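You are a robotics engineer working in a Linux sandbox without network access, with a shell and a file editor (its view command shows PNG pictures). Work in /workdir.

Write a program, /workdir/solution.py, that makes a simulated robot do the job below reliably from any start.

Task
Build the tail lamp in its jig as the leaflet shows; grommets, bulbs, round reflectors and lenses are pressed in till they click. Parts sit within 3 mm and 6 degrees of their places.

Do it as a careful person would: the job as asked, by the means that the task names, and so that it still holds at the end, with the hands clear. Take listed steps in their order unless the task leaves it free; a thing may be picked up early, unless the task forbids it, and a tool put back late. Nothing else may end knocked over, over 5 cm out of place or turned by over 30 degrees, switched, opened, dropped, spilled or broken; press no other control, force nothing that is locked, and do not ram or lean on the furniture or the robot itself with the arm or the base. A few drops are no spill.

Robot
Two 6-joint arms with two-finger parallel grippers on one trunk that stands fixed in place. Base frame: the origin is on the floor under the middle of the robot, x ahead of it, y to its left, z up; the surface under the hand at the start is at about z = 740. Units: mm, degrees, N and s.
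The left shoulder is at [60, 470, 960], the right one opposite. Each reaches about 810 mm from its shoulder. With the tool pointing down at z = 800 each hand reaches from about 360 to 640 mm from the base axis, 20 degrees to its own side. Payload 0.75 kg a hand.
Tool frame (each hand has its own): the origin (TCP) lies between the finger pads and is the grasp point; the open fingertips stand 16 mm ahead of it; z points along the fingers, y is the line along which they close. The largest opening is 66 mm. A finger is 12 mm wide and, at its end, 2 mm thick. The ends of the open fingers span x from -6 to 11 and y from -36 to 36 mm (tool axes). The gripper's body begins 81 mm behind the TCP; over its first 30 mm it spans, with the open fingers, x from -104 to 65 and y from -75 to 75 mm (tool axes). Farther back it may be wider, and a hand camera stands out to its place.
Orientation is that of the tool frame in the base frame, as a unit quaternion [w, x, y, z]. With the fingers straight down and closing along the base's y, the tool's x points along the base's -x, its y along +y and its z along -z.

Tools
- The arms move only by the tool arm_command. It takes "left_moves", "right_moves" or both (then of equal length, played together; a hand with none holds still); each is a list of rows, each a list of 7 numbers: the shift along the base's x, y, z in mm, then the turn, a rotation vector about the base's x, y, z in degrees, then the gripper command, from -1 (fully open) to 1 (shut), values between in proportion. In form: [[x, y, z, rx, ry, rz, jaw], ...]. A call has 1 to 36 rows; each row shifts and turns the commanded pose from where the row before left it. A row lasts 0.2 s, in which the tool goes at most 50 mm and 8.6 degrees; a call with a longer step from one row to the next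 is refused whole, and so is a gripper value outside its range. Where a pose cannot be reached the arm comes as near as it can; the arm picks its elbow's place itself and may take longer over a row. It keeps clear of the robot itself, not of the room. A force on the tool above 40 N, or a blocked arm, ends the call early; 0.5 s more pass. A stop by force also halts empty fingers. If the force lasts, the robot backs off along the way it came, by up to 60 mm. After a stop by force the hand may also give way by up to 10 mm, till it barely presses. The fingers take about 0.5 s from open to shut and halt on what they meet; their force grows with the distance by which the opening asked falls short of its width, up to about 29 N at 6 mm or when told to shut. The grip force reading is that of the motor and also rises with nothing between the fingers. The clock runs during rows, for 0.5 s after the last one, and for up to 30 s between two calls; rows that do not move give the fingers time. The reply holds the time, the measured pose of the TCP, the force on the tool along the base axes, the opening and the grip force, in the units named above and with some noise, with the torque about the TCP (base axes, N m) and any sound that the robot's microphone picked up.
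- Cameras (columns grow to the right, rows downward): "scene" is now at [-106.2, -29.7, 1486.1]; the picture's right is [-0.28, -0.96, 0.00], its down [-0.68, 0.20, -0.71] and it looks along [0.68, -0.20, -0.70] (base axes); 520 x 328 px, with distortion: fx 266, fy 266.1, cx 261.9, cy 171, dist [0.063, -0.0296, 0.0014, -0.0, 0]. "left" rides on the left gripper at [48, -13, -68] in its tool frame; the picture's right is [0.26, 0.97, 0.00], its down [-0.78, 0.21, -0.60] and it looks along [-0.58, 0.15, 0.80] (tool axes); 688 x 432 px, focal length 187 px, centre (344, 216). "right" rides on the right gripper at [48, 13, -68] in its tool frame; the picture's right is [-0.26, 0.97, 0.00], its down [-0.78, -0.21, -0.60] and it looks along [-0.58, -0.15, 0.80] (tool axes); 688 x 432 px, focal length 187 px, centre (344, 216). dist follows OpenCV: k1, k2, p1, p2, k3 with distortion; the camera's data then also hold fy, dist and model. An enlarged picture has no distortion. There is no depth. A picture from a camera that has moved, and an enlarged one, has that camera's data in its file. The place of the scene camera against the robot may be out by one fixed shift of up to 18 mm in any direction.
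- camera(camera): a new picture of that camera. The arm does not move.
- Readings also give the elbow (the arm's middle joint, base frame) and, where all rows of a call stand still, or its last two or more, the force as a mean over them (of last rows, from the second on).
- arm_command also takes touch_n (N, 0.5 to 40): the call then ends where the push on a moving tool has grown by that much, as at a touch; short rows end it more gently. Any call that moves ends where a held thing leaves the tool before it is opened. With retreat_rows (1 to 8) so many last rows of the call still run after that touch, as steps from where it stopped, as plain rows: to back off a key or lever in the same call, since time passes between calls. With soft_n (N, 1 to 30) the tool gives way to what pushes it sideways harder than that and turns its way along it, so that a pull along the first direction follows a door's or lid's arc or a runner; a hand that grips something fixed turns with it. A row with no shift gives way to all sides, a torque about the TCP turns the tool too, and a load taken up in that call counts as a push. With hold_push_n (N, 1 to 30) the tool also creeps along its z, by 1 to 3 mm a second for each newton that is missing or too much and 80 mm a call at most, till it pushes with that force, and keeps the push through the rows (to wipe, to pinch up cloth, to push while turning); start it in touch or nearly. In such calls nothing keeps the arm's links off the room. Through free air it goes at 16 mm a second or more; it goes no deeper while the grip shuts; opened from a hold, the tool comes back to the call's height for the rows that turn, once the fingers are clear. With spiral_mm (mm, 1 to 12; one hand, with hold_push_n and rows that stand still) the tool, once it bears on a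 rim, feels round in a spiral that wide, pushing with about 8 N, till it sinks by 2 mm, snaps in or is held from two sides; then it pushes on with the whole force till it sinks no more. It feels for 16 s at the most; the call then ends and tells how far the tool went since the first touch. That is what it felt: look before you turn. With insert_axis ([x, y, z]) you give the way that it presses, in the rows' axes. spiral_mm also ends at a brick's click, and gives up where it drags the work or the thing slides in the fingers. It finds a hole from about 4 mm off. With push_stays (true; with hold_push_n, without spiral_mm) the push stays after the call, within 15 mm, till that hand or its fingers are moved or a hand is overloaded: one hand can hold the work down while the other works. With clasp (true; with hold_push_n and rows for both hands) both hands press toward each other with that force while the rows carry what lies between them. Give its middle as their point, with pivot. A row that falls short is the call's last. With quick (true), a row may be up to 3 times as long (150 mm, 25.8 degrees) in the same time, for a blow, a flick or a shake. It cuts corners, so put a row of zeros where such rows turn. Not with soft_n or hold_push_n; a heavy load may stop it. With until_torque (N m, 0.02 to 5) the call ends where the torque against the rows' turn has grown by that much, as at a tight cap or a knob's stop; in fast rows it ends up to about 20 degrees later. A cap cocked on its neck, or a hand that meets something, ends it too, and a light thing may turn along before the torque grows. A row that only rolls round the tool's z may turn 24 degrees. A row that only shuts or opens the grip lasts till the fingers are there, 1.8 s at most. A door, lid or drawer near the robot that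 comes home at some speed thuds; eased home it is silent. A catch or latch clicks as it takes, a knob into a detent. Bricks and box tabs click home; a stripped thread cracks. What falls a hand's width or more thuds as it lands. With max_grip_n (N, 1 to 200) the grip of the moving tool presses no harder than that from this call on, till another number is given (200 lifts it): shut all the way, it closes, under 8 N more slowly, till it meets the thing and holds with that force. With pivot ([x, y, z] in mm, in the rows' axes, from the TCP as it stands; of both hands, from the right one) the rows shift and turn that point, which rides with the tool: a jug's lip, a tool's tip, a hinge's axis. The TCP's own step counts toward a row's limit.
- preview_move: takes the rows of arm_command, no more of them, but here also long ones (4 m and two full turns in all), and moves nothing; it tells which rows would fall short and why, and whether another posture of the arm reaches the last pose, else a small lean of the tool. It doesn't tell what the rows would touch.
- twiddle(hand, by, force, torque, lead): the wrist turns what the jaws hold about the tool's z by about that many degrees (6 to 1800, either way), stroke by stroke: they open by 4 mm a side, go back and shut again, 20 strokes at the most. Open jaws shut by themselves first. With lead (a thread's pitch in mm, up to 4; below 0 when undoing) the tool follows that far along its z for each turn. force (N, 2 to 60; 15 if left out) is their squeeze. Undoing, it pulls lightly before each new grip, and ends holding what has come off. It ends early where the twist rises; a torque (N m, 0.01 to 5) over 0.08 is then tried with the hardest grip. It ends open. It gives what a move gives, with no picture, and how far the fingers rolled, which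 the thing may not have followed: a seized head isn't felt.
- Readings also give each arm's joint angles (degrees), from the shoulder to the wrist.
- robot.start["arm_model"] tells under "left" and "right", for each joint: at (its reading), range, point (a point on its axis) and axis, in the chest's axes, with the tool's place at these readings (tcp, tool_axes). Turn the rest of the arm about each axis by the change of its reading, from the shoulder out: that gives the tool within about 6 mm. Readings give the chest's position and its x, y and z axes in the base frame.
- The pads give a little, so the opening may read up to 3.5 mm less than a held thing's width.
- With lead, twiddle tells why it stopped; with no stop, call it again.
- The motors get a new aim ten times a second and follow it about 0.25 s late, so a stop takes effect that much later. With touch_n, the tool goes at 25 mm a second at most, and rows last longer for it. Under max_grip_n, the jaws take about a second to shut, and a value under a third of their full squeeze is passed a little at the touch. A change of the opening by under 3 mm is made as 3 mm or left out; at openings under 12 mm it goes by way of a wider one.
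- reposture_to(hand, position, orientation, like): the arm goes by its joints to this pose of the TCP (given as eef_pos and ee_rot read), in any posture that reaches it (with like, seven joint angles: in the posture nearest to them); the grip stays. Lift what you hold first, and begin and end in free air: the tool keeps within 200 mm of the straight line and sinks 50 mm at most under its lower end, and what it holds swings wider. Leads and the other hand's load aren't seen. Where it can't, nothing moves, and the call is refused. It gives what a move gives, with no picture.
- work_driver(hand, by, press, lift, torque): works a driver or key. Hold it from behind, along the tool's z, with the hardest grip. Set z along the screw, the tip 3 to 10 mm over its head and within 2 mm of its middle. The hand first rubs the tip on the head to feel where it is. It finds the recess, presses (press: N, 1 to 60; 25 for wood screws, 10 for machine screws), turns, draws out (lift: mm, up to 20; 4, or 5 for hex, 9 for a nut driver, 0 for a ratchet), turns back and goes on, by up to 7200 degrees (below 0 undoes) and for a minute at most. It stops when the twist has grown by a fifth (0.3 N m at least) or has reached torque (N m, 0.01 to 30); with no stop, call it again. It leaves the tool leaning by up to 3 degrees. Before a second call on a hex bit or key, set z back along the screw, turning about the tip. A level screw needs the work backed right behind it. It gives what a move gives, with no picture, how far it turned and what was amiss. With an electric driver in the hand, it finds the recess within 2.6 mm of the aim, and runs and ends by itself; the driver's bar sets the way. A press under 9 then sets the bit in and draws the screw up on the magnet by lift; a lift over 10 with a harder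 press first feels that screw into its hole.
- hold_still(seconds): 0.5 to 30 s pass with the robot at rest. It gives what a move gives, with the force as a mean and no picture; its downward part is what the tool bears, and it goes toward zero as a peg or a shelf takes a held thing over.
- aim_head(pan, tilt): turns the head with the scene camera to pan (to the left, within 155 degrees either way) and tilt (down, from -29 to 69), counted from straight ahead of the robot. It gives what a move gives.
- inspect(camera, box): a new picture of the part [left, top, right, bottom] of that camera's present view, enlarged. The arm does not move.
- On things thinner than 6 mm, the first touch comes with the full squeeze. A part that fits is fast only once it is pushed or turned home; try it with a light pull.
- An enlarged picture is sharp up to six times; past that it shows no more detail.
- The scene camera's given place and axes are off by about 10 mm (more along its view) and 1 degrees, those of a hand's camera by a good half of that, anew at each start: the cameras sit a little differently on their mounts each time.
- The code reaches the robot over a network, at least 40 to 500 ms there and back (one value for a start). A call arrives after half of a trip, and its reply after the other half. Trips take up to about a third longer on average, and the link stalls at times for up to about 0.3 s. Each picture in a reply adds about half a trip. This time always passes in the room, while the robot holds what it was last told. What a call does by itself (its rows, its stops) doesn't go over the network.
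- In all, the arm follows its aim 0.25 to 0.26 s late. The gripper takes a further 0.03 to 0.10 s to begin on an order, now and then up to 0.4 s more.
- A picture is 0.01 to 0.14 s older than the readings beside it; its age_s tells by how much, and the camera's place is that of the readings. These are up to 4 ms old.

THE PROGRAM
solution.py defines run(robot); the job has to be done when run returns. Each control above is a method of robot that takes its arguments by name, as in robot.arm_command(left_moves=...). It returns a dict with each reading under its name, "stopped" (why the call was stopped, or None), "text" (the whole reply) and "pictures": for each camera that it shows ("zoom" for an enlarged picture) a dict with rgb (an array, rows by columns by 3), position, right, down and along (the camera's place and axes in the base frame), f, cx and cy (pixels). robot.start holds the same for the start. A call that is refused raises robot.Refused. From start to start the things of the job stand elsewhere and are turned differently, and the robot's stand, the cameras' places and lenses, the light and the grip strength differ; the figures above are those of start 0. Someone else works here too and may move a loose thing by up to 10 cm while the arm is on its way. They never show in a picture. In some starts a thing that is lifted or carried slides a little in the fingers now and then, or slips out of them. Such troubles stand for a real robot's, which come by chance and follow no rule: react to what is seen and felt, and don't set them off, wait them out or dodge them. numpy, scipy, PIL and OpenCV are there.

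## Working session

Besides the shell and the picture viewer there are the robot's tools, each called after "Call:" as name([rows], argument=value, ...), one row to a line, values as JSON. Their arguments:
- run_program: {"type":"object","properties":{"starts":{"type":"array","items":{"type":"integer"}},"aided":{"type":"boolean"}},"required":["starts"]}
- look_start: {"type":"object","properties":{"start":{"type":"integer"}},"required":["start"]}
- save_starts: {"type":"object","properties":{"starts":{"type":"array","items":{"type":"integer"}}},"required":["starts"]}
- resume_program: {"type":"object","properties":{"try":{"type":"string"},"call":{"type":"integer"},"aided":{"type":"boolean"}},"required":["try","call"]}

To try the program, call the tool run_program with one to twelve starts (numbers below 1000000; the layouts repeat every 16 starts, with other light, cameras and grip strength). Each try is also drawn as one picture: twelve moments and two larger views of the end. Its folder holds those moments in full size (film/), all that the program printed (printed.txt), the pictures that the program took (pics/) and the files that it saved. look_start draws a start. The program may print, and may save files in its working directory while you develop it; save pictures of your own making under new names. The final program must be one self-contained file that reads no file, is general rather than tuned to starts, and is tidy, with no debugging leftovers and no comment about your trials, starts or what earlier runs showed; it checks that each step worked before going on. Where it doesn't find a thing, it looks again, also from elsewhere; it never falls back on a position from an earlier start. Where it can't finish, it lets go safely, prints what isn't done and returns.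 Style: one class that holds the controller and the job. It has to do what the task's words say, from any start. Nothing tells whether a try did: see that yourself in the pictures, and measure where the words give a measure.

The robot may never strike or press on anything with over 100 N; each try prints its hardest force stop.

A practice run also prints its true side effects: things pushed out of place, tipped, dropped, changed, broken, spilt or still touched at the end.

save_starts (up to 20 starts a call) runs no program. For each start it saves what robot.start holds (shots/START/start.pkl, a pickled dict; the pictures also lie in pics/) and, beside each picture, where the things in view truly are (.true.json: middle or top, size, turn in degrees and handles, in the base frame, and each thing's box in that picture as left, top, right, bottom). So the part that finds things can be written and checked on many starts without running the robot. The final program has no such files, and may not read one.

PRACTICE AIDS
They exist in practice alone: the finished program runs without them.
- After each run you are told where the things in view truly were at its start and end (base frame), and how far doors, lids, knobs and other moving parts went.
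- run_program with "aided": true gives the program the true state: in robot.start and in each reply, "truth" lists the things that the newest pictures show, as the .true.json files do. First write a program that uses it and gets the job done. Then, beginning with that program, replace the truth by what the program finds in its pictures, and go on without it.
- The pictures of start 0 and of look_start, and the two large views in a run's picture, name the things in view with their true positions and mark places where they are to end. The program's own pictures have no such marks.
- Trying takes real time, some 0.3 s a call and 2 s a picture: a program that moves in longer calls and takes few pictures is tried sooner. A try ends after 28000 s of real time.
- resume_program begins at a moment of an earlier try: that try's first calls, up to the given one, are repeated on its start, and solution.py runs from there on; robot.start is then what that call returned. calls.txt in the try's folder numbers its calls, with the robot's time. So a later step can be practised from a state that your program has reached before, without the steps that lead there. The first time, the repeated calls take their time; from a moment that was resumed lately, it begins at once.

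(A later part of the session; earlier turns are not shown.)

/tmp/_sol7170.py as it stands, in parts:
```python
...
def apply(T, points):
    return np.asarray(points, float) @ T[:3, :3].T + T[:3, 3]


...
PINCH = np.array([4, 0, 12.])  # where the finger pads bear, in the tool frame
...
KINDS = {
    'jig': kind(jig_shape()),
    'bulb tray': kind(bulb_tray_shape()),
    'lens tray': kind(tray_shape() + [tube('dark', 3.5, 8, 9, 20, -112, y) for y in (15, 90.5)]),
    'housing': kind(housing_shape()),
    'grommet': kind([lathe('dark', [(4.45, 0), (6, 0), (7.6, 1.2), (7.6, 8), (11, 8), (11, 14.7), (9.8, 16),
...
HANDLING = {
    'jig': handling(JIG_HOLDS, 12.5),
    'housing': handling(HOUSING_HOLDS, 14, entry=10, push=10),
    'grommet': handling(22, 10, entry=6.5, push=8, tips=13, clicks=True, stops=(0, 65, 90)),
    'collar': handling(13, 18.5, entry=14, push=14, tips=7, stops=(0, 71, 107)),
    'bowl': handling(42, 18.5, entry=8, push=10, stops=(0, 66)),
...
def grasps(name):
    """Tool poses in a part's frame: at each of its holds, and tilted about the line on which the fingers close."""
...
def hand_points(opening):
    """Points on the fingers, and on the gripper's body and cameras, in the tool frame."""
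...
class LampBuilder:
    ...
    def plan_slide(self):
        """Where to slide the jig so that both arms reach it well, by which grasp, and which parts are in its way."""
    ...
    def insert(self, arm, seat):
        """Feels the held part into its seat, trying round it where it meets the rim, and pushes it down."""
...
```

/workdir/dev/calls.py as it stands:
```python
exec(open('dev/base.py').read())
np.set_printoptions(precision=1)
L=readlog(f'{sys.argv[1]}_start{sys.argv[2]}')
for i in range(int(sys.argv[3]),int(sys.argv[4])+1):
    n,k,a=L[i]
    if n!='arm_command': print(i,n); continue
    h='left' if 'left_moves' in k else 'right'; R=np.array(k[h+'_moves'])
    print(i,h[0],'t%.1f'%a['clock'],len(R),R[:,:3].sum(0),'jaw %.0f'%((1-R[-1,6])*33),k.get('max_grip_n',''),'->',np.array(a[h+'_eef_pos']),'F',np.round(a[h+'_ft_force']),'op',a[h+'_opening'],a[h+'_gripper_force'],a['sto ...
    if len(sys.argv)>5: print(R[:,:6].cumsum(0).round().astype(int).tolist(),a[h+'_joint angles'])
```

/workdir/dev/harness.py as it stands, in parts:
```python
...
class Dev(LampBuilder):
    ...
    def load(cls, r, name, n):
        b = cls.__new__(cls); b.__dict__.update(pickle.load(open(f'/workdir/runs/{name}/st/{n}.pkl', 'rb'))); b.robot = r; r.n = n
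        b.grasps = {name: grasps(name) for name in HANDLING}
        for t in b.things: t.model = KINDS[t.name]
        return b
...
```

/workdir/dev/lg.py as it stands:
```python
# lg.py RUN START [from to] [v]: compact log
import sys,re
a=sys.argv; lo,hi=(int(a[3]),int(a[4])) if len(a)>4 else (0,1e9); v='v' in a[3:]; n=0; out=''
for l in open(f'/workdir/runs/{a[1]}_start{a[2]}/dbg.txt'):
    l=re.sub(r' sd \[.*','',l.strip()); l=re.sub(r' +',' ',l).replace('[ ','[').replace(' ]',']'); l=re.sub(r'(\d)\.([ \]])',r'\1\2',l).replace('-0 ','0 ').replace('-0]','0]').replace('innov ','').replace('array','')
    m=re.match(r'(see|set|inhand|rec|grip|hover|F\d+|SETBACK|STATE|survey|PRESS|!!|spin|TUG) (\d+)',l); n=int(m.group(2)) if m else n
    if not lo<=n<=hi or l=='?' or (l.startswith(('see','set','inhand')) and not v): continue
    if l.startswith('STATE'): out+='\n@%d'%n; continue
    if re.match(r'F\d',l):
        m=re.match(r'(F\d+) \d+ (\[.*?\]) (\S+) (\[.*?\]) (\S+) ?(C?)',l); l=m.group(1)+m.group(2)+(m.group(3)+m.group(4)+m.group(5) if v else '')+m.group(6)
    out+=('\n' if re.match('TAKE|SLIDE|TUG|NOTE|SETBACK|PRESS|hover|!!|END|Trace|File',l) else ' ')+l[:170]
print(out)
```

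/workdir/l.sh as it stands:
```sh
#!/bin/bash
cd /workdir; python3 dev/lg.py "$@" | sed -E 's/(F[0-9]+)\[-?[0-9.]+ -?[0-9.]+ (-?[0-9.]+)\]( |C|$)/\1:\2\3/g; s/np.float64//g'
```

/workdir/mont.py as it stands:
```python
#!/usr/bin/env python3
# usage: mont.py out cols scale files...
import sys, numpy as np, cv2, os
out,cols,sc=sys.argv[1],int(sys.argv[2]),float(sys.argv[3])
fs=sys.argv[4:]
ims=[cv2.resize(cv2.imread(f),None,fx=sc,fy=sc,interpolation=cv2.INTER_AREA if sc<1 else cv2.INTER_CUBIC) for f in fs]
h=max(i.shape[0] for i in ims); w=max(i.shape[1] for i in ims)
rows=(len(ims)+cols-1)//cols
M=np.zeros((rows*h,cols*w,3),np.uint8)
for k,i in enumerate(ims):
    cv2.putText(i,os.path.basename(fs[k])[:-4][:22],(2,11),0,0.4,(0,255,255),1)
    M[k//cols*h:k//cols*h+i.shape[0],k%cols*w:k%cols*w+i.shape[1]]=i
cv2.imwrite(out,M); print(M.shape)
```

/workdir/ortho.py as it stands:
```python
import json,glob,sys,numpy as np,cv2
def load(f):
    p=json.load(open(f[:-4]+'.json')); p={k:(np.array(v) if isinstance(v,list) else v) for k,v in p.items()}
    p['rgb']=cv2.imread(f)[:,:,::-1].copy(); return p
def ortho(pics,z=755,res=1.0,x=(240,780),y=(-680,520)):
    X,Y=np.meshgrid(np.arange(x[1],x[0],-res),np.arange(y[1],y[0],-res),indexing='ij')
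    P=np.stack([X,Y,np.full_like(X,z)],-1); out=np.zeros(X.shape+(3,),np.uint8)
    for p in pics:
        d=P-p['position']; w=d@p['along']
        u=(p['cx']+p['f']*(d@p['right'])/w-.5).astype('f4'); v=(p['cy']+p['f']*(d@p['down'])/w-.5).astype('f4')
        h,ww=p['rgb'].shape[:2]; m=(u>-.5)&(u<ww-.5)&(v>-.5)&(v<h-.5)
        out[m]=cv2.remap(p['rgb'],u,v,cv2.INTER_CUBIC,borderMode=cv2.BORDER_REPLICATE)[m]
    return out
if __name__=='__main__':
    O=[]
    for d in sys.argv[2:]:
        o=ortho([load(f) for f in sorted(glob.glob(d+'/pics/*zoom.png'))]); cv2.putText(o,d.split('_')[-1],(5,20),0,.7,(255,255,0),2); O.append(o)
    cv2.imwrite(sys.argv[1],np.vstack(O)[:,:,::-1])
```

```bash
cd /workdir && ls runs/025_start32/o | sed -n '/^010/p;/^011/p;/^012/p;/^014/p' | tr '\n' ' '; python3 mont.py /tmp/m.jpg 3 0.75 runs/025_start32/o/{0100_grommet,0107_grommet,0110_grommetW,0110_housing,0128_grommet,0209_grommet}.jpg; ./l.sh 025 32 135 205 v | grep -o 'see [0-9]* [a-z]* sc[^]]*]\|inhand[^]]*]' | tr '\n' ';'
```

```text
0100_grommet.jpg 0100_grommetW.jpg 0107_grommet.jpg 0107_grommetW.jpg 0107_housing.jpg 0107_housingW.jpg 0110_grommet.jpg 0110_grommetW.jpg 0110_housing.jpg 0110_housingW.jpg 0128_grommet.jpg 0128_grommetW.jpg 0128_housing.jpg 0128_housingW.jpg 0147_grommet.jpg 0147_grommetW.jpg 0147_housing.jpg 0147_housingW.jpg (648, 1548, 3)
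see 147 grommet sc 0.49 [-0.4 0.5 3.8 3.4 0.3 -5.6];see 147 grommet sc 0.59 [0.7 3.5 5.8 5 -0.6 -2.8];see 147 housing sc 0.78 [0.3 0.1 0.2 -0.3 -0.1 -0.3];see 147 housing sc 0.79 [0.3 0.1 0.1 -0.2 -0.1 -0.3];inhand 147 [0.4 2.2 5.5 5 -0.7 -0.6];see 165 grommet sc 0.55 [0.1 0.3 0.2 1.8 -0.6 -4.9];see 165 grommet sc 0.55 [0.2 0.5 0.3 1.9 -0.6 -5.4];see 165 housing sc 0.74 [-0.1 -0.1 -0.1 -0.2 0 -0.1];see 165 housing sc 0.75 [0 0.1 -0.1 0 0 0];inhand 165 [0 -0.1 0.1 1.6 -0.5 0.1];see 184 grommet sc 0.56 [0 0.1 0 0.7 -0.1 -6.2];see 184 grommet sc 0.58 [-0.1 0.1 0 0.9 0.6 -1.9];see 184 housing sc 0.76 [-0.4 -0.3 -0.2 -0.1 0 0];see 184 housing sc 0.76 [-0.4 -0.3 -0.3 0 0 0];inhand 184 [0 0 0 0.6 -0.1 0];
```

View /tmp/m.jpg

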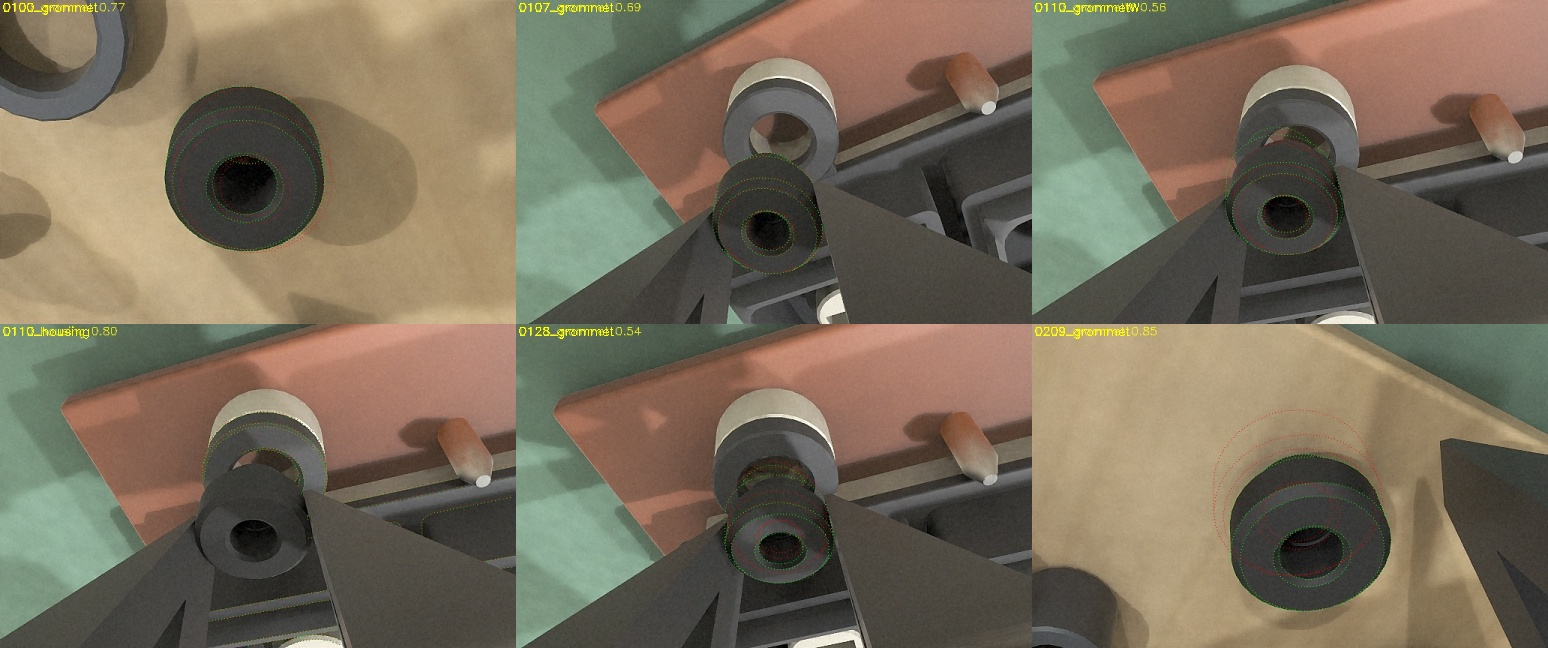

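```bash
cd /workdir && for s in 33 35 37 42 43 47; do echo == $s; ./l.sh 025 $s | cut -c1-230 | grep -v '^@[0-9]*$' | awk '/^hover/{h++; if(h>2) next} !/^hover/{h=0} {print}' | sed -E 's/rec [0-9]+ [a-z]+ sc [0-9.]+ m [0-9.]+ //g; s/the force on the tool passed its limit//; s/\(the readings are.*//' | head -16; done
```

```text
== 33
 survey 11 missing []
SLIDE right [591.7 -38] -91 -> [411.7 -38] -91 grip 43 32.0 33.0 F15:758.9 F15:759.1 F15:759.4 F16:759.4 F16:759.8 F16:759.8 F17:759.8 F17:759.9 F18:760 F18:760.2 F17:759.9 F17:760 F17:760 F17:759.8 F17:759.6 F17:759.8 F16:759.7 F
@75 EXAM housing [634 268 764] lean 0 cost 1.0 left e[5.9 -8.6 0] yaw 91/92 tilt 0/0
TAKE housing left w17 cost 1.0 gtilt 15 slant 15 seat [0 0] stop None grip 87 16.2 33.3
hover 99 [0.4 1.7 10.8] F0:10.2 F4:6.8 F7:5.3 F10:4.5 DONE housing tries 1 t=189 [0.1 -0.2 0.1] e[0.4 -5 0.1] yaw 87/88 tilt 0/0
@110 EXAM grommet [550 -313 757] lean 1 cost 0.1 right lean 1 moved [-0.6 0.4 0] e[-3.8 -6.6 0] tilt 1/0
TAKE grommet right w22 cost -0.1 gtilt 7 slant 7 seat [92 48] stop None grip 121 18.4 12.9
hover 129 [0.5 0.1 9.3] F0:5.6 F4:5.1 F7:1.1
hover 138 [-4 2.2 8.1] F0:7.6 F4:7.5 F7:7.4
SETBACK 183 the grommet has turned in the fingers survey 199 missing []
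@199 EXAM grommet [494 -238 757] lean 1 cost 0.1 right lean 1 moved [-0.2 0.5 0.1] e[-2.3 -6.5 0] tilt 1/0
TAKE grommet right w22 cost -0.1 gtilt 7 slant 7 seat [92 48] stop None grip 206 18.4 13.7
hover 213 [0.6 0.4 10.3] F0:2.1 F4:1.5 F7:1.5
hover 222 [-4 1 7.8] F0:7 F4:6.9 F7:6.9
SETBACK 293 the grommet does not go in F2:760.2 survey 312 missing []
@312 EXAM grommet [644 -350 757] lean 1 cost 0.1 right lean 0 moved [-0.3 0 0] e[-3.9 -7.9 0.1] tilt 0/0
== 35
 survey 11 missing []
@36 EXAM amber bulb [352 -167 749] lean 90 cost 4.3 right rec 38 amber bulb sc 0.70 m 0.82 lean 91 moved [-1.6 0.7 0.9] spin 38 0 margin 0.2 yaw 133/134 tilt 91/90 rec 40 amber bulb sc 0.68 m 0.75 lean 90 moved [1.3 -0.8 -0.2] spi
TAKE amber bulb right w20 cost 4.0 gtilt 90 slant 2 seat [] stop (([508., -247., 759]), 90) spin 42 -3 margin 1.1 yaw 133/134 tilt 91/90
!! 43 stopped in row 15 (right hand):  at 54 N 
SETBACK 43 the right arm was stopped: stopped in row 15 (right hand):  at 54 N 
@53 EXAM amber bulb [349 -167 751] lean 91 cost 4.6 right rec 55 amber bulb sc 0.64 m 0.77 lean 91 moved [-3.3 3.6 -0.7] spin 55 15 margin 0.7 yaw 133/134 tilt 91/90 rec 57 amber bulb sc 0.70 m 0.75 lean 90 moved [0.5 -0.4 0] spin
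TAKE amber bulb right w20 cost 4.3 gtilt 90 slant 4 seat [] stop (([516., -295., 759]), 90) spin 59 0 margin 2.4 yaw 133/134 tilt 90/90 grip 64 18.3 33.4 spin 66 0 margin 2.1 yaw 132/133 tilt 88/90 F2:756.3
SLIDE right [489.6 -37.3] -91 -> [339.6 -37.3] -91 grip 81 51.8 33.1 F15:759 F15:759.2 F15:759.6 F16:759.6 F16:760.2 F16:760.5 F17:760.8 F17:761 F17:761.1 F17:761.2 F17:761.1 F17:761.3 F16:761.5 F16:761.5 F16:761.7 F16:761.8 F17:7
@111 EXAM housing [586 310 764] lean 0 cost 0.0 left e[4.5 -9.1 -0.3] yaw 90/91 tilt 0/0
TAKE housing left w56 cost 0.0 gtilt 7 slant 7 seat [0 0] stop None grip 123 55.5 32.7
hover 135 [0.6 0.6 11.7] F0:10.5 F4:4.6 F7:0.9 F10:0.7 DONE housing tries 1 t=282 [-0.1 0.3 -0.1] e[0 -5.2 -0.2] yaw 83/84 tilt 0/0
@146 EXAM grommet [298 -307 756] lean 0 cost -0.1 right lean 0 moved [2 4.1 0.9] lean 0 moved [-0.2 0.8 1.6]
TAKE grommet right w22 cost -0.1 gtilt 7 slant 7 seat [0 48] stop None grip 160 18.3 12.9
hover 170 [0.6 0.8 10.1] F0:7.9 F4:7.9 F7:7.4
hover 177 [0.1 -0.1 8.3] F0:7.8 F4:4.2 F7:1.6
SETBACK 249 the grommet does not go in survey 261 missing []
== 37
 survey 11 missing ['bowl', 'white bulb']
SLIDE left [515.1 17.6] 179 -> [395.1 -12.4] 179 grip 50 51.9 29.7 F15:758.6 F15:758.6 F15:758.6 F16:758.6 F16:758.7 F17:758.8 F17:758.8 F17:758.9 F17:758.9 F17:758.7 F17:758.8 F17:759.1 F17:759 F17:759.1 F17:758.9 F17:759.3 F17:7
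@76 EXAM housing [533 268 763] lean 0 cost 0.1 left e[4.9 -1.6 -0.3] yaw 90/90 tilt 0/0
TAKE housing left w56 cost 0.1 gtilt 15 slant 15 seat [0 0] stop None grip 87 55.6 30.3
hover 98 [-0.7 0.1 11.7] F0:11 F4:5.8 F7:2.9 F10:1 DONE housing tries 1 t=204 [-0.6 0.2 0] e[4.9 -1 -0.3] yaw 179/179 tilt 0/0
@109 EXAM grommet [583 -380 757] lean 0 cost 0.1 right lean 0 moved [-0.4 -0.7 -0.1]
TAKE grommet right w22 cost -0.1 gtilt 7 slant 7 seat [-92 48] stop None grip 117 18.3 14.7
hover 126 [-0.3 -0.6 9.1] F0:2.2 F4:2.1 F7:2
hover 135 [-1.2 -3.2 9.1] F0:8.7 F4:8.7 F7:8.6
!! 147 stopped in row 4 (right hand):  at 40 N 
SETBACK 147 the right arm was stopped: stopped in row 4 (right hand):  at 40 N 
@166 EXAM grommet [412 -140 755] lean 1 cost 0.1 right lean 0 moved [0.6 -7.1 -7.4]
TAKE grommet right w22 cost -0.1 gtilt 7 slant 7 seat [-92 48] stop None grip 177 18.3 14.3
hover 184 [-0.6 0.5 10.4] F0:4.4 F4:2.9 F7:1.7
hover 193 [-0.4 -3.9 8.4] F0:7.3 F4:7.2 F7:7.1
SETBACK 217 the grommet has turned in the fingers F2:756.8 survey 236 missing []
== 42
 survey 11 missing []
SLIDE right [440.3 -40.8] -1 -> [395.3 -10.8] -1 grip 43 51.9 32.7 F15:756.1 F15:756.2 F15:756.6 F15:756.6 F16:756.8 F16:757.3 F15:757.3 F15:757.6 F15:757.9 F15:757.9 F16:757.9 SLID [396.8 -10.8] -1
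@58 EXAM housing [569 278 764] lean 0 cost 0.1 left e[4.4 -2.8 0.8] yaw 82/83 tilt 0/0
TAKE housing left w56 cost 0.1 gtilt 15 slant 15 seat [0 0] stop None grip 69 55.5 32.5
hover 81 [0.2 -0.5 11.4] F0:7.3 F4:4.5 F7:1.9 F10:0.7 DONE housing tries 1 t=186 [-0.3 0.2 0] e[3.2 -1.9 0] yaw 179/0 tilt 1/0
@92 EXAM grommet [434 -288 757] lean 1 cost -0.1 right lean 0 moved [-0.1 0.6 0]
TAKE grommet right w22 cost -0.1 gtilt 7 slant 7 seat [-92 48] stop None grip 104 18.1 15.9
hover 112 [-0.2 -0.4 9.6] F0:4.3 F4:1.9 F7:1.7
hover 121 [0.4 -3.5 8] F0:7.1 F4:7 F7:7
SETBACK 188 the grommet does not go in F2:752.6 survey 206 missing []
@206 EXAM grommet [421 -350 757] lean 1 cost -0.1 right lean 0 moved [0.6 0 0]
TAKE grommet right w22 cost -0.1 gtilt 7 slant 7 seat [-92 48] stop None grip 217 18.4 13.3
hover 227 [1.1 3.1 13.6] F0:12.8 F4:12.7 F7:12.6
hover 235 [0.6 1.7 12.6] F0:12 F4:11.7 F7:11.5
SETBACK 305 the grommet does not go in
!! 309 stopped in row 2 (right hand):  at 56 N 
== 43
 survey 11 missing []
SLIDE right [545.3 -41.4] 172 -> [470.3 -11.4] 166
SETBACK 50 the fingers did not get round the jig survey 60 missing []
SLIDE right [545.6 -40.6] 171 -> [470.6 -10.6] 165 grip 70 51.8 33.1 F15:763.7 F15:763.7 F15:763.8 F16:763.8 F16:764 F17:764.3 F17:764.6
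!! 78 stopped in row 4 (right hand): the arm was blocked; the commanded pose is now the measured one None F18:764.4
SETBACK 82 the jig did not slide to its place survey 92 missing []
SLIDE right [539 -38.2] 171 -> [479 -8.2] 165 grip 109 51.8 32.8 F15:763.5 F15:763.7 F15:763.4 F16:762.5 F16:763.1 F16:763.4 F16:763.9 F16:764.2 F16:764.6 F16:764.9 F16:764.8 F16:765.1 F16:765.3 F16:765.4 SLID [481.2 -7.1] 166
@127 EXAM housing [674 289 763] lean 0 cost 1.9 left e[1.6 2.1 -0.4] yaw 101/101 tilt 0/0
TAKE housing left w56 cost 1.8 gtilt 30 slant 30 seat [0 0] stop None grip 144 55.4 33.2
hover 156 [0.7 -2.1 12.8] F0:6 F4:2.2 F7:1.2 F10:1.1 DONE housing tries 1 t=276 [-0.2 0.4 -0.2] e[3.3 1.3 -0.2] yaw 166/166 tilt 0/0
@167 EXAM grommet [477 -311 757] lean 1 cost -0.1 right lean 0 moved [0.3 0.8 0]
TAKE grommet right w22 cost -0.1 gtilt 7 slant 7 seat [0 48] stop None grip 178 18.0 15.9
hover 188 [1.1 1.6 12.4] F0:12.2 F4:12 F7:11.9
hover 196 [1.1 1.2 11.4] F0:11.4 F4:11.3 F7:10.1
!! 250 stopped in row 2 (right hand):  at 40 N 
SETBACK 250 the right arm was stopped: stopped in row 2 (right hand):  at 40 N 
== 47
 survey 11 missing []
SLIDE right [500 -94.4] 9 -> [380 -19.4] 3 grip 43 51.8 33.0 F15:757.2 F15:757.3 F15:757.4 F16:757.7 F16:757.7 F16:757.8 F17:758.6 F16:758.8 F16:758.6 F16:759 F16:759.1 F16:759.1 F16:759.1 F16:759.4 F16:759.5 F16:759.5 F16:759.8 F
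@70 EXAM housing [539 233 764] lean 0 cost 0.1 left e[-8 5.8 0.1] yaw 94/93 tilt 0/0
TAKE housing left w56 cost 0.1 gtilt 15 slant 15 seat [0 0] stop None grip 83 55.6 33.1
hover 92 [-0.7 -0.2 12.5] F0:6.5 F4:1.7 F7:0.9 F10:0.7 DONE housing tries 1 t=200 [-0.4 -0.1 0.3] e[-5.5 4.7 0.3] yaw 4/3 tilt 0/0
@103 EXAM grommet [407 -401 757] lean 1 cost -0.1 right lean 0 moved [0.4 0.6 -0.1]
TAKE grommet right w22 cost -0.1 gtilt 7 slant 7 seat [-92 48] stop None grip 111 18.1 14.1
hover 121 [1.5 0 10.3] F0:6.5 F4:3.8 F7:2.5
hover 130 [-1.1 -3 9.3] F0:9.2 F4:9.3 F7:9.3
!! 142 stopped in row 4 (right hand):  at 40 N 
SETBACK 142 the right arm was stopped: stopped in row 4 (right hand):  at 40 N 
@161 EXAM grommet [308 -181 755] lean 1 cost -0.1 right lean 0 moved [4.1 -6.2 -7.3]
TAKE grommet right w22 cost -0.1 gtilt 7 slant 7 seat [-92 48] stop None grip 171 17.8 15.6
hover 181 [1.6 2.9 15.6] F0:14.4 F4:13.7 F7:13.3
hover 189 [1.5 1.5 13.2] F0:12.1 F4:12.2 F7:11.9
SETBACK 214 the grommet has turned in the fingers survey 227 missing ['grommet']
```

```bash
cd /workdir && ./l.sh 025 33 121 138 v | cut -c1-1500; python3 dev/calls.py 025 33 121 136 | cut -c1-120;  echo; ./l.sh 025 35 36 44 v | cut -c1-1500;  python3 dev/calls.py 025 35 39 45 | cut -c1-150
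```

```text
 grip 121 18.4 12.9 see 124 grommet sc 0.70 [0.5 0 1.3 1.3 -0.2 -4.5] see 124 grommet sc 0.69 [0.4 -0.1 1.3 1.2 -0.1 -4.2] see 124 housing sc 0.68 [0.4 0 -0.6 -0.4 -0.1 0.1] see 124 housing sc 0.67 [0.4 -0.1 -0.4 -0.5 0 0.1] inhand 124 [0.4 -0.3 1.3 1.2 -0.2 0] set 127 2 [0 0 0.4] see 128 grommet sc 0.75 [0.1 0.1 -0.2 0.5 0 -4.6] see 128 grommet sc 0.75 [0 0.1 -0.1 0.3 0.1 -5.2] see 128 housing sc 0.84 [0.9 -0.1 -0.1 -0.1 0 0] see 128 housing sc 0.84 [0.9 -0.1 -0.3 -0.1 -0.1 0] inhand 128 [0 0 -0.1 0.3 0 0] set 129 1 [0.5 0.1 -0.2]
hover 129 [0.5 0.1 9.3] F0[1.2 0.4 5.6]0.4[-3 -2 6]20.9 F4[0.9 -0.1 5.1]0.2[0 -2 6]20.9 F7[-0.3 -1 1.1]0.5[-2 -3 6]20.9 see 134 grommet sc 0.40 [-1.8 0.3 2.1 -1.2 1.3 -5.3] see 134 grommet sc 0.62 [-8.5 2.7 9 -1.7 8.5 6.8] see 134 housing sc 0.86 [0.4 -0.2 -0.2 0 0 -0.2] see 134 housing sc 0.86 [0.4 -0.1 -0.4 0 -0.2 -0.2] inhand 134 [-5.4 2.3 6.5 -2 8 0.9] set 138 4 [-4 2.2 -1.4]
hover 138 [-4 2.2 8.1]
121 r t211.3 3 [0. 0. 0.] jaw 0 16 -> [ 554.7 -304.3  772.7] F [5. 1. 0.] op 18.4 12.9  
122 r t212.5 3 [ 3.4  0.1 34. ] jaw 0  -> [ 554.5 -304.1  801.9] F [-0. -0. -3.] op 18.4 13.3  
123 r t219.4 31 [-105.5  182.    -5.8] jaw 0  -> [ 459.4 -120.7  815.2] F [1. 1. 1.] op 18.4 15.7  
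124 inspect
125 r t227.1 31 [ 4.6  0.5 -1.2] jaw 0  -> [ 463.  -120.2  813. ] F [1. 1. 2.] op 18.4 16.1  
126 r t228.3 3 [  1.8   4.2 -12.5] jaw 0  -> [ 463.3 -118.3  797.5] F [-2. -1.  1.] op 18.4 15.8  
127 r t229.3 2 [-2.1 -3.9  0.2] jaw 0  -> [ 461.5 -119.9  796.3] F [ 3.  2. -1.] op 18.4 15.5  
128 inspect
129 r t231.3 2 [ 3.3  1.9 -2.6] jaw 0  -> [ 462.  -120.4  792.7] F [-5. -5.  2.] op 18.4 15.7  
130 r t233.2 4 [-3.1 -2.2 -9.9] jaw 0  -> [ 462.5 -120.2  789. ] F [-3. -2.  6.] op 20.9 16.7  
131 r t234.6 4 [-2.4  0.4 -2.9] jaw 0  -> [ 462.3 -120.7  788.5] F [-0. -2.  6.] op 20.9 17.6  
132 r t236.0 4 [-3.5  0.6 -5. ] jaw 0  -> [ 461.4 -121.6  784.4] F [-2. -3.  6.] op 20.9 17.3  
133 r t237.0 2 [ 8.3  0.2 13.2] jaw 0  -> [ 461.8 -121.4  784.4] F [3. 3. 4.] op 20.9 17.0  
134 inspect
135 r t239.1 3 [1.8 0.  6.6] jaw 0  -> [ 461.  -120.8  785.5] F [ 2.  5. -1.] op 20.9 17.1  
136 r t240.1 2 [ 4.5 -4.4  0.6] jaw 0  -> [ 461.  -120.8  785.6] F [ 1.  6. -2.] op 20.9 17.2  

 see 36 jig sc 0.68 [0.6 -0.7 -0.2 -0.1 0.1 0.2] see 36 lens tray sc 0.60 [1.2 0.1 -1.1 0.3 -0.1 -0.2]
@36 EXAM amber bulb [352 -167 749] lean 90 cost 4.3 right see 38 jig sc 0.86 [-0.3 0.8 0.3 0.1 -0.2 -0.2] rec 38 amber bulb sc 0.70 m 0.82 lean 91 moved [-1.6 0.7 0.9] spin 38 0 margin 0.2 yaw 133/134 tilt 91/90 see 40 bulb tray sc 0.44 [-1.7 1.9 1.8 -1.1 0.2 -0.4] see 40 jig sc 0.64 [-0.6 0.1 1.4 0.6 0.5 0.4] rec 40 amber bulb sc 0.68 m 0.75 lean 90 moved [1.3 -0.8 -0.2] see 40 amber bulb sc 0.70 [-0.5 0.5 -0.1 -0.2 -0.5 -11.3] see 40 amber bulb sc 0.68 [-0.3 0.6 -0.2 -0.2 -0.7 -8] spin 40 -9 margin 0.6 yaw 133/134 tilt 91/90 e[-5 -6.2 1] yaw 133/134 tilt 91/90
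TAKE amber bulb right w20 cost 4.0 gtilt 90 slant 2 seat [] stop (([508., -247., 759]), 90) see 42 amber bulb sc 0.79 [0.5 0.9 1.2 0.1 0.1 -3.4] see 42 amber bulb sc 0.79 [0.5 0.9 1.2 0.3 0.1 -3.9] spin 42 -3 margin 1.1 yaw 133/134 tilt 91/90
!! 43 stopped in row 15 (right hand): the force on the tool passed its limit at 54 N (the readings are from after the stop); the commanded pose is now the measured one No
SETBACK 43 the right arm was stopped: stopped in row 15 (right hand): the force on the tool passed its limit at 54 N (the readings are from after the stop); the commanded
39 r t98.8 13 [-37.3  55.1  -4.4] jaw 66  -> [ 287.8 -153.7  816.1] F [-1. -4.  2.] op 65.7 0.0  
40 inspect
41 r t106.5 13 [ 71.2   8.4 -14.4] jaw 66  -> [ 353.8 -143.8  797.9] F [-1.  0.  0.] op 65.7 0.0  
42 inspect
43 r t110.7 31 [ -6.   -3.8 -48.9] jaw 29  -> [ 365.3 -150.4  798. ] F [1. 0. 4.] op 28.8 0.0 stopped in row 15 (right hand): the force on the tool pa
44 r t112.2 4 [ 3.1  1.8 45. ] jaw 29  -> [ 367.2 -149.   834.2] F [ 4.  2. -3.] op 28.8 0.1  
45 r t116.1 16 [-131.  -330.2  242.2] jaw 29  -> [ 241.3 -475.3 1089.4] F [ 3. -0.  3.] op 28.8 0.0  
```

```bash
cd /workdir && ./l.sh 025 36 30 75 v | cut -c1-900;  python3 dev/calls.py 025 36 38 52 | cut -c1-150; echo; ./l.sh 025 43 30 80 v | cut -c1-1200;  python3 dev/calls.py 025 43 38 52 | cut -c1-150;  python3 dev/calls.py 025 43 64 80 | cut -c1-150
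```

```text
 see 30 bulb tray sc 0.71 [4.9 -1 -0.1 -0.1 -0.1 -0.1] see 30 jig sc 0.00 [0 0 0 0 0 0] see 32 housing sc 0.59 [-1.8 -0.7 1 0.2 0.5 0.4] see 32 jig sc 0.76 [0.3 -0.7 -0.2 0 0 0.1] see 34 bulb tray sc 0.71 [-0.1 -0.7 -0.9 0.3 -0.3 0] see 36 jig sc 0.80 [-0.2 0.2 -0.3 0.1 0 0.1] see 36 housing sc 0.51 [-0.2 0 -0.6 -0.2 -0.2 -0.2]
@36
SLIDE left [573.2 0.5] -14 -> [468.2 0.5] -8 see 40 jig sc 0.83 [-0.5 -1.4 0 0.1 0 -0.1] see 40 jig sc 0.82 [-0.5 -1.4 -0.1 -0.1 0.1 -0.1] set 41 1 [0.8 -1.5 0.6] set 45 4 [3.4 -3.4 6] set 48 3 [-0.7 1.3 -5] set 52 4 [1.9 -2 6.6]
SETBACK 52 the fingers did not get round the jig survey 62 missing []
@62
SLIDE left [573.3 0.2] -14 -> [468.3 0.2] -8 see 65 jig sc 0.81 [-0.1 -0.8 -0.4 -0.2 0.1 0] see 65 jig sc 0.81 [-0.1 -0.7 -0.2 0.1 0 0] set 68 3 [-1.1 2.1 -5] set 72 4 [3.2 -2.3 6.3] set 75 3 [-0.5 0.5 -6.1]
38 l t114.2 36 [ 346.8 -578.6 -235.4] jaw 66  -> [551.7  30.9 819.3] F [ 1. -1.  1.] op 66.0 0.0  
39 l t115.5 2 [  0.6   0.3 -17.8] jaw 66  -> [552.6  31.9 800.6] F [ 1. -0.  2.] op 66.0 0.0  
40 inspect
41 l t117.8 3 [  1.5  -5.5 -12.9] jaw 61  -> [553.2  31.6 781.5] F [-5.  6.  2.] op 61.0 0.2  
42 l t119.6 4 [  1.5   1.4 -22.4] jaw 61  -> [556.5  30.2 764.8] F [-6.  7.  4.] op 61.2 0.3  
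43 l t121.1 2 [-5.3  2.8 -7.2] jaw 61  -> [556.3  30.  764.4] F [ 3. -2.  6.] op 60.8 0.0  
44 l t122.4 2 [1.5 0.8 0.9] jaw 61  -> [556.1  30.  764.4] F [-1.  1.  4.] op 60.8 0.1  
45 l t123.7 2 [-1.2  0.4 -1.6] jaw 61  -> [556.1  30.1 764.7] F [0. 3. 4.] op 60.6 0.0  
46 l t125.2 3 [ 0.2 -1.4 34.4] jaw 61  -> [550.2  35.9 771.7] F [ 6. -6. -3.] op 61.0 0.0  
47 l t126.7 3 [ 2.1 -2.8  4.9] jaw 61  -> [549.6  36.3 772.2] F [ 2. -2. -3.] op 61.0 0.1  
48 l t128.0 2 [-0.8 -0.3  0.1] jaw 61  -> [551.3  34.  776.2] F [ 7. -7. -3.] op 61.0 0.0  
49 l t129.5 3 [  1.8   1.5 -31.8] jaw 61  -> [554.   31.9 765.7] F [-6.  6.  6.] op 61.0 0.1  
50 l t130.9 2 [-4.1  2.4 -6.8] jaw 61  -> [554.8  31.7 765.4] F [ 4. -4.  8.] op 61.2 0.7  
51 l t132.3 2 [ 1.3  3.2 -2. ] jaw 61  -> [554.6  31.7 765.2] F [ 1. -1.  7.] op 61.0 0.1  
52 l t133.6 2 [ 0.6 -0.4 -0.1] jaw 61  -> [554.6  31.7 765.2] F [-2.  2.  8.] op 60.8 0.0  

 see 30 bulb tray sc 0.70 [-1.3 -1.5 -1.5 -0.6 0 -0.1] see 30 jig sc 0.47 [0.4 0.5 -0.4 0.2 -0.1 0.1] see 32 jig sc 0.81 [-1.4 -0.6 0.9 -0.4 0.1 -0.1] see 32 housing sc 0.49 [0.2 0.1 1.1 0.4 -0.2 -0.1] see 34 bulb tray sc 0.70 [-0.3 -0.4 0.3 0.3 -0.2 0] see 36 jig sc 0.74 [0.5 -0.5 -0.2 0.2 -0.2 0.1] see 36 lens tray sc 0.70 [-0.5 -0.1 -0.3 0 0.1 -0.2]
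@36
SLIDE right [545.3 -41.4] 172 -> [470.3 -11.4] 166 see 38 jig sc 0.80 [-0.4 -1.6 0.5 0.3 -0.1 -0.2] see 38 jig sc 0.79 [-0.3 -1.6 0.5 0.2 0 -0.2] set 39 1 [0.7 0.2 1.5] set 43 4 [2 1.6 3.2] set 46 3 [-1.3 -0.7 -4.2] set 50 4 [1.1 1.5 3.7]
SETBACK 50 the fingers did not get round the jig survey 60 missing []
@60
SLIDE right [545.6 -40.6] 171 -> [470.6 -10.6] 165 see 62 jig sc 0.79 [-0.1 -0.8 0.1 0.1 0.1 0] see 62 jig sc 0.80 [-0.2 -0.8 0.2 0.3 0 0] set 65 3 [0.2 0.1 -1] set 69 4 [1.8 0.9 3.2] grip 70 51.8 33.1 F15[524.9 -43.4 763.7]0.0[4 5 -20]52.1 F15[524.8 -43.6 763.7]0.0[0 -4 -22]52.1 F15[524.7 -43.9 763.8]0.0[7 2 -17]52.1 F16[524.7 -44.2 763.8]0.0[7 -2 -14]52.1 F16[524.6 -44.4 764]0.0[12 -1 -14]51.8 F17[523.5 -44 764.3]0.0[15 -5 -11]51.8 F17[521.2 -42.4 764.6]0.0[16 -5 -12]51.8
!! 78 stopped in row 4 (right hand): the arm was blocked; the commanded pose is now the measured one None F18[518 -39.3 764.4]0.0[0 4 2]51.8
38 inspect
39 r t95.2 3 [  2.1   5.5 -13.5] jaw 61  -> [515.5 -44.4 790.9] F [-6. -8.  3.] op 61.0 0.1  
40 r t96.6 4 [  1.8   0.2 -22.3] jaw 61  -> [517.5 -42.  771.7] F [ 0. -1.  2.] op 61.0 0.1  
41 r t97.6 2 [-0.7 -1.6 -1.3] jaw 61  -> [517.2 -42.9 770.3] F [-2. -2.  4.] op 61.0 0.1  
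42 r t98.6 2 [-1.2  0.1 -1. ] jaw 61  -> [517.1 -42.9 770.2] F [-4. -4.  4.] op 61.0 0.0  
43 r t99.7 2 [-1.2  0.1 -1. ] jaw 61  -> [516.8 -43.2 770. ] F [-2. -4.  4.] op 60.7 0.1  
44 r t100.8 3 [-1.7 -1.2 30.7] jaw 61  -> [513.8 -47.  782.5] F [ 7.  8. -3.] op 61.0 0.1  
45 r t101.9 2 [1.5 4.7 6.3] jaw 61  -> [511.9 -47.  782.5] F [ 1.  1. -2.] op 61.0 0.1  
46 r t102.9 2 [ 5.6 -3.3  2.3] jaw 61  -> [513.5 -45.5 785.3] F [-1. -0. -3.] op 61.0 0.1  
47 r t104.1 3 [ -2.4  -1.  -36. ] jaw 61  -> [515.9 -43.2 771. ] F [-4. -4.  3.] op 61.0 0.1  
48 r t105.1 2 [-1.  -2.2 -2.3] jaw 61  -> [515.9 -43.4 771. ] F [-2. -4.  4.] op 60.7 0.0  
49 r t106.1 2 [-0.7 -1.3 -2.4] jaw 61  -> [515.7 -43.5 770.8] F [-1. -1.  6.] op 60.7 0.1  
50 r t107.1 2 [-0.7 -0.4 -1.6] jaw 61  -> [515.9 -43.4 770.5] F [3. 5. 6.] op 61.0 0.2  
51 r t108.5 4 [ 1.2  5.7 48.6] jaw 61  -> [514.2 -44.7 794.8] F [ 2.  4. -3.] op 61.0 0.0  
52 r t114.8 28 [-299.  -446.5  253.6] jaw 61  -> [ 220.7 -484.8 1076.6] F [ 3. -1.  3.] op 61.0 0.0  
64 r t130.9 2 [ 0.9 -1.5  0.3] jaw 61  -> [513.3 -45.6 787.8] F [-6. -8.  1.] op 61.0 0.1  
65 r t131.9 2 [1.2 3.  7.6] jaw 61  -> [515.  -44.5 788.4] F [ 3.  3. -0.] op 61.0 0.0  
66 r t133.3 4 [ -0.7  -0.8 -29.3] jaw 61  -> [516.6 -43.5 770. ] F [-6. -7.  4.] op 61.0 0.2  
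67 r t134.3 2 [-2.7 -1.2  1.1] jaw 61  -> [516.6 -43.5 770. ] F [1. 1. 4.] op 61.0 0.0  
68 r t135.3 2 [ 0.1 -1.5 -2.3] jaw 61  -> [516.6 -43.7 770. ] F [1. 2. 4.] op 60.7 0.1  
69 r t136.3 2 [-2.5  0.9 -3.1] jaw 61  -> [516.6 -43.7 770.1] F [2. 0. 5.] op 60.7 0.0  
70 r t137.8 3 [0. 0. 0.] jaw 0 200 -> [516.3 -45.5 770.3] F [1. 2. 5.] op 51.8 33.1  
71 r t139.2 4 [19.1  5.5 56.6] jaw 0  -> [516.3 -46.8 772.1] F [  4.   5. -20.] op 52.1 32.5  
72 r t140.7 4 [-6.   9.7  2. ] jaw 0  -> [516.2 -47.  772.2] F [  0.  -4. -22.] op 52.1 32.2  
73 r t142.1 4 [-11.7  10.2  -2.7] jaw 0  -> [516.1 -47.3 772.3] F [  7.   2. -17.] op 52.1 32.8  
74 r t143.5 4 [-11.9  10.   -2.7] jaw 0  -> [516.1 -47.6 772.3] F [  7.  -2. -14.] op 52.1 33.0  
75 r t144.9 4 [-12.3   9.8  -2.6] jaw 0  -> [516.  -47.8 772.5] F [ 12.  -1. -14.] op 51.8 33.0  
76 r t146.3 4 [-15.4  12.1  -2.5] jaw 0  -> [514.9 -47.5 772.8] F [ 15.  -5. -11.] op 51.8 33.2  
77 r t147.8 4 [-13.6   9.4  -2.1] jaw 0  -> [512.7 -45.9 773.2] F [ 16.  -5. -12.] op 51.8 32.5  
78 r t149.1 4 [-12.6   3.8  -7.1] jaw 0  -> [509.5 -42.9 773. ] F [0. 4. 2.] op 51.8 33.1 stopped in row 4 (right hand): the arm was blocked; the comm
79 r t150.2 2 [ 5.6  6.7 21.6] jaw 0  -> [509.4 -42.8 773. ] F [ -1.  -4. -12.] op 51.8 33.5  
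80 r t151.4 3 [0. 0. 0.] jaw 66 200 -> [512.7 -41.7 779.2] F [-0.  1. -2.] op 65.8 0.0  
```

```bash
cd /workdir && cat > /tmp/q1.py <<'E'
import sys; sys.path.insert(0,'dev')
from base import *
import pickle
for name,n in (('025_start36',36),('025_start43',36)):
    b=LampBuilder.__new__(LampBuilder); b.__dict__.update(pickle.load(open(f'/workdir/runs/{name}/st/{n}.pkl','rb')))
    b.grasps={k:grasps(k) for k in HANDLING}
    for t in b.things: t.model=KINDS[t.name]
    p=b.plan_slide(); print(np.round(p.grasp,2)); print('pinch',apply(p.grasp,PINCH))
    F,B=hand_points(61); P=apply(p.grasp,F); print('lowest',P[np.argsort(P[:,2])[:6]].round(1)); Q=apply(p.grasp,B); print('body low',Q[Q[:,2].argmin()])
E
python3 /tmp/q1.py; python3 mont.py /tmp/m.jpg 2 1.1 runs/025_start36/o/0040_jig.jpg runs/025_start43/o/0038_jig.jpg
```

```text
[[  0.79  -0.     0.61 -32.48]
 [ -0.    -1.    -0.     4.  ]
 [  0.61   0.    -0.79  25.8 ]
 [  0.     0.     0.     1.  ]]
pinch [-22.     4.    18.72]
lowest [[-23.5  34.5  12.5]
 [-23.5 -26.5  12.5]
 [-23.5  36.2  12.5]
 [-23.5 -28.2  12.5]
 [-26.2  34.8  14.2]
 [-26.2 -26.8  14.2]]
body low [-174.22   26.     38.04]
[[-0.87  0.   -0.5  31.46]
 [ 0.    1.    0.    4.  ]
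 [ 0.5   0.   -0.87 26.86]
 [ 0.    0.    0.    1.  ]]
pinch [22.    4.   18.46]
lowest [[ 24.3 -26.5  12.5]
 [ 24.3  34.5  12.5]
 [ 24.3 -28.2  12.5]
 [ 24.3  36.2  12.5]
 [ 26.8 -26.8  14.6]
 [ 26.8  34.8  14.6]]
body low [170.4  -18.    57.49]
(475, 1514, 3)
```

View /tmp/m.jpg

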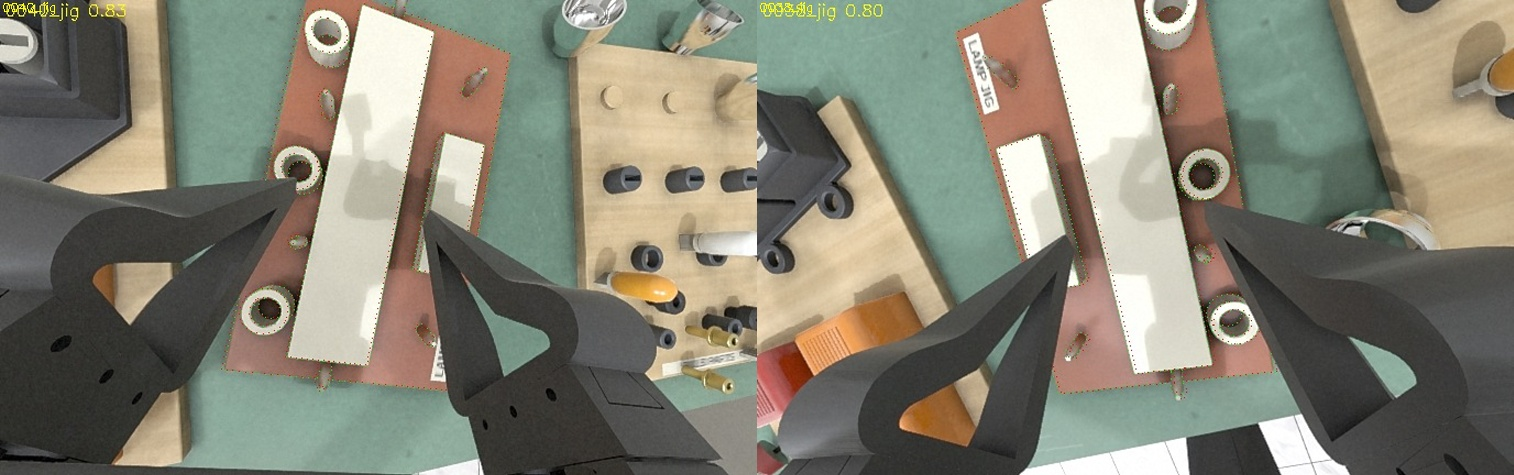

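```bash
cd /workdir && for s in 33 37 47 43; do echo == $s; grep -A60 '^SLIDE' runs/025_start$s/dbg.txt | grep -E '^  F1[5-9]|^  F2' | awk 'NR%3==1' | sed -E 's/ +/ /g; s/\[ /[/g' | awk '{print $1,$5,$7,$8,$9}' | tr '\n' ';' | cut -c1-700; echo; done; grep -h -o 'blocked.*' runs/02*/dbg.txt | sort | uniq -c
```

```text
== 33
F15 758.9] [15. 3. -8.];F16 759.4] [26. 8. -16.];F17 759.8] [33. 7. -13.];F18 760.2] [28. 6. -13.];F17 760. 0.0 [24. 7.;F17 759.8] [21. 7. -14.];F16 759.7] [19. 6. -14.];F16 759.8] [14. 1. -13.];F16 760. 0.0 [18. 6.;F16 760. 0.0 [16. 5.;

== 37
F15 758.6] [7. -10. -13.];F16 758.6] [16. -9. -16.];F17 758.8] [24. -7. -12.];F17 758.7] [21. -6. -12.];F17 759. 0.0 [20. -6.;F17 759.3] [18. -5. -15.];F17 759.4] [19. -6. -13.];F17 759.5] [15. -2. -15.];

== 47
F15 757.2] [4. 2. -6.];F16 757.7] [10. -4. -14.];F17 758.6] [16. -4. -8.];F16 759. 0.0 [13. -2.;F16 759.1] [17. -3. -17.];F16 759.5] [14. 0. -15.];F17 759.8] [14. -4. -7.];F16 759.9] [9. -12. -10.];

== 43
F15 763.7] [4. 5. -20.];F16 763.8] [7. -2. -14.];F17 764.6] [16. -5. -12.];F15 763.7] [-7. -12. -23.];F16 763.1] [5. -7. -18.];F16 764.2] [7. -8. -14.];F16 764.8] [4. -14. -12.];F16 765.4] [3. -16. -10.];

      1 blocked (forearm on something outside); the commanded pose is now the measured one
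      1 blocked (forearm on something outside); the commanded pose is now the measured one None
      1 blocked (hand on something outside); the commanded pose is now the measured one
      1 blocked (hand on something outside); the commanded pose is now the measured one None
      1 blocked; the commanded pose is now the measured one None
```

```bash
cd /workdir && cat dev/ed.py dev/t6.py all.sh; cat dev/x7.py
```

```text
def sub(f,*pairs):
    f='/workdir/src/'+f+'.py' if '/' not in f else f; s=open(f).read()
    for a,b in zip(pairs[::2],pairs[1::2]):
        assert s.count(a)==1,(s.count(a),a); s=s.replace(a,b)
    open(f,'w').write(s)
def redef(f,text,name=None):
    """replace function(s) by name"""
    import re
    f='/workdir/src/'+f+'.py'; s=open(f).read(); text=text.strip('\n')
    ind=re.match(r' *',text).group(); name=name or re.search(r"def (\w+)",text).group(1)
    m=re.search(r'^(%s@staticmethod\n)?%sdef %s\(.*\n(?:(?:%s .*)?\n)*'%(ind,ind,name,ind),s,re.M); assert m,name
    tail=len(m.group())-len(m.group().rstrip('\n'))
    open(f,'w').write(s[:m.start()]+text+'\n'*tail+s[m.end():])
exec(open('dev/base.py').read())
def state(i):
    b=LampBuilder(Record(start=pickle.load(open(f'shots/{i}/start.pkl','rb')))); g=b.grasps; b.__dict__.update(pickle.load(open(f'v/state{i}.pkl','rb'))); b.grasps=g; [setattr(t,'model',KINDS[t.name]) for t in b.things]; return b
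def tiltof(G): return np.degrees(np.arctan2(-G[2,0],-G[2,2]))
def why(b,part,s):
    r=b.relief(part); flat=[x*0+700 for x in r]; f=lambda r,W:b.place_costs(r,part.name,W).min((1,2)).round(1)
    return '\n    %s %s lean %d: take %s| seat %s %s| pl %d'%(part.name,b.middle(part)[:2].round(),lean(b.world(part)),f(r,b.world(part)),s.T[:2,3],f(r,b.world(s)),len(b.resting_places(r,part,HANDLING[part.name].stops)))
if __name__=='__main__':
  for i in map(int,sys.argv[1:]):
    b=state(i); t0=time.time(); out=['JIG %s y%d e%.0f'%(b.jig.T[:2,3].round(),bearing(b.jig.T[:,0]),b.effort(b.jig.T[None])[0])]
    for _ in range(5):
        p=b.plan_slide()
        if not p: break
        if p.in_way:
            b.lane[:]=0; cv2.fillConvexPoly(b.lane,cv2.convexHull((p.track-GRID).reshape(-1,2)[:,::-1].astype('i4')),1); b.lane=cv2.dilate(b.lane,disc(15))
            q=b.plan(p.in_way[0],[]); out.append('ASIDE %s %.1f %s'%(q.part.name,q.cost,None if q.stop is None else q.stop[:2,3].round())); b.lane[:]=0
            if q.stop is not None: q.part.T=q.stop
            continue
        out.append('-> %s y%d e%.0f %s'%(apply(p.goal,[0,0,0])[:2].round(),bearing(p.goal[:,0]),b.effort(p.goal[None])[0],p.arm.hand[0])); b.jig.T=p.goal
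    out.append('%.0fs'%(time.time()-t0))
    for s in b.seats:
        S=[x for x in b.seats if x.name==s.name and not x.part]
        c=[b.plan(p,S) for p in b.loose(s.name)]
        if not c: out.append(s.name+'?'); continue
        p=min(c,key=lambda p:p.cost); s=p.seat
        if p.cost>5: out.append(why(b,p.part,s)+' => %s%d%s/%.1f'%(p.arm.hand[0].upper(),tiltof(p.grasp),'*%d'%lean(p.stop) if p.stop is not None else '',p.cost))
        elif s.name=='housing': out.append('H w%d t%d c%.1f'%(p.width,tiltof(p.grasp),p.cost))
        p.part.T,p.part.parent,p.part.seat,s.part=s.T,s.parent,s,p.part
    print(i,*out,'%.0fs'%(time.time()-t0),flush=True)
#!/bin/bash
cd /workdir; python3 $1 0 1 2 3 4 5 6 7 > /tmp/a.txt 2>&1 & python3 $1 8 9 10 11 12 13 14 15 > /tmp/b.txt 2>&1; wait; cat /tmp/a.txt /tmp/b.txt | sed -E 's/ +/ /g; s/\[ /[/g; s/\.? ?\]/]/g; s/\. / /g'
def lenses(r):
    T=r.truth or []; h=[t for t in T if 'housing' in t['name']]
    say('NOTE',[(t['centre'],t['yaw']) for t in T if t['name']=='amber lens'],'housing yaw',[t['yaw'] for t in h])
class X(Dev):
    def advance(self):
        self.seats=[s for s in self.seats if s.name in WANT]
        try: super().advance()
        finally:
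            if self.last.part.name=='amber lens': lenses(self.robot)
        if all(s.part for s in self.seats): raise Quit()
WANT=('housing','reflector','amber lens')
def main(r):
    global TMAX; TMAX=1100
    lenses(r); b=X(r)
    try: b.build()
    finally: b.save(); b.snap(None,b.middle(b.housing)); lenses(r)
```

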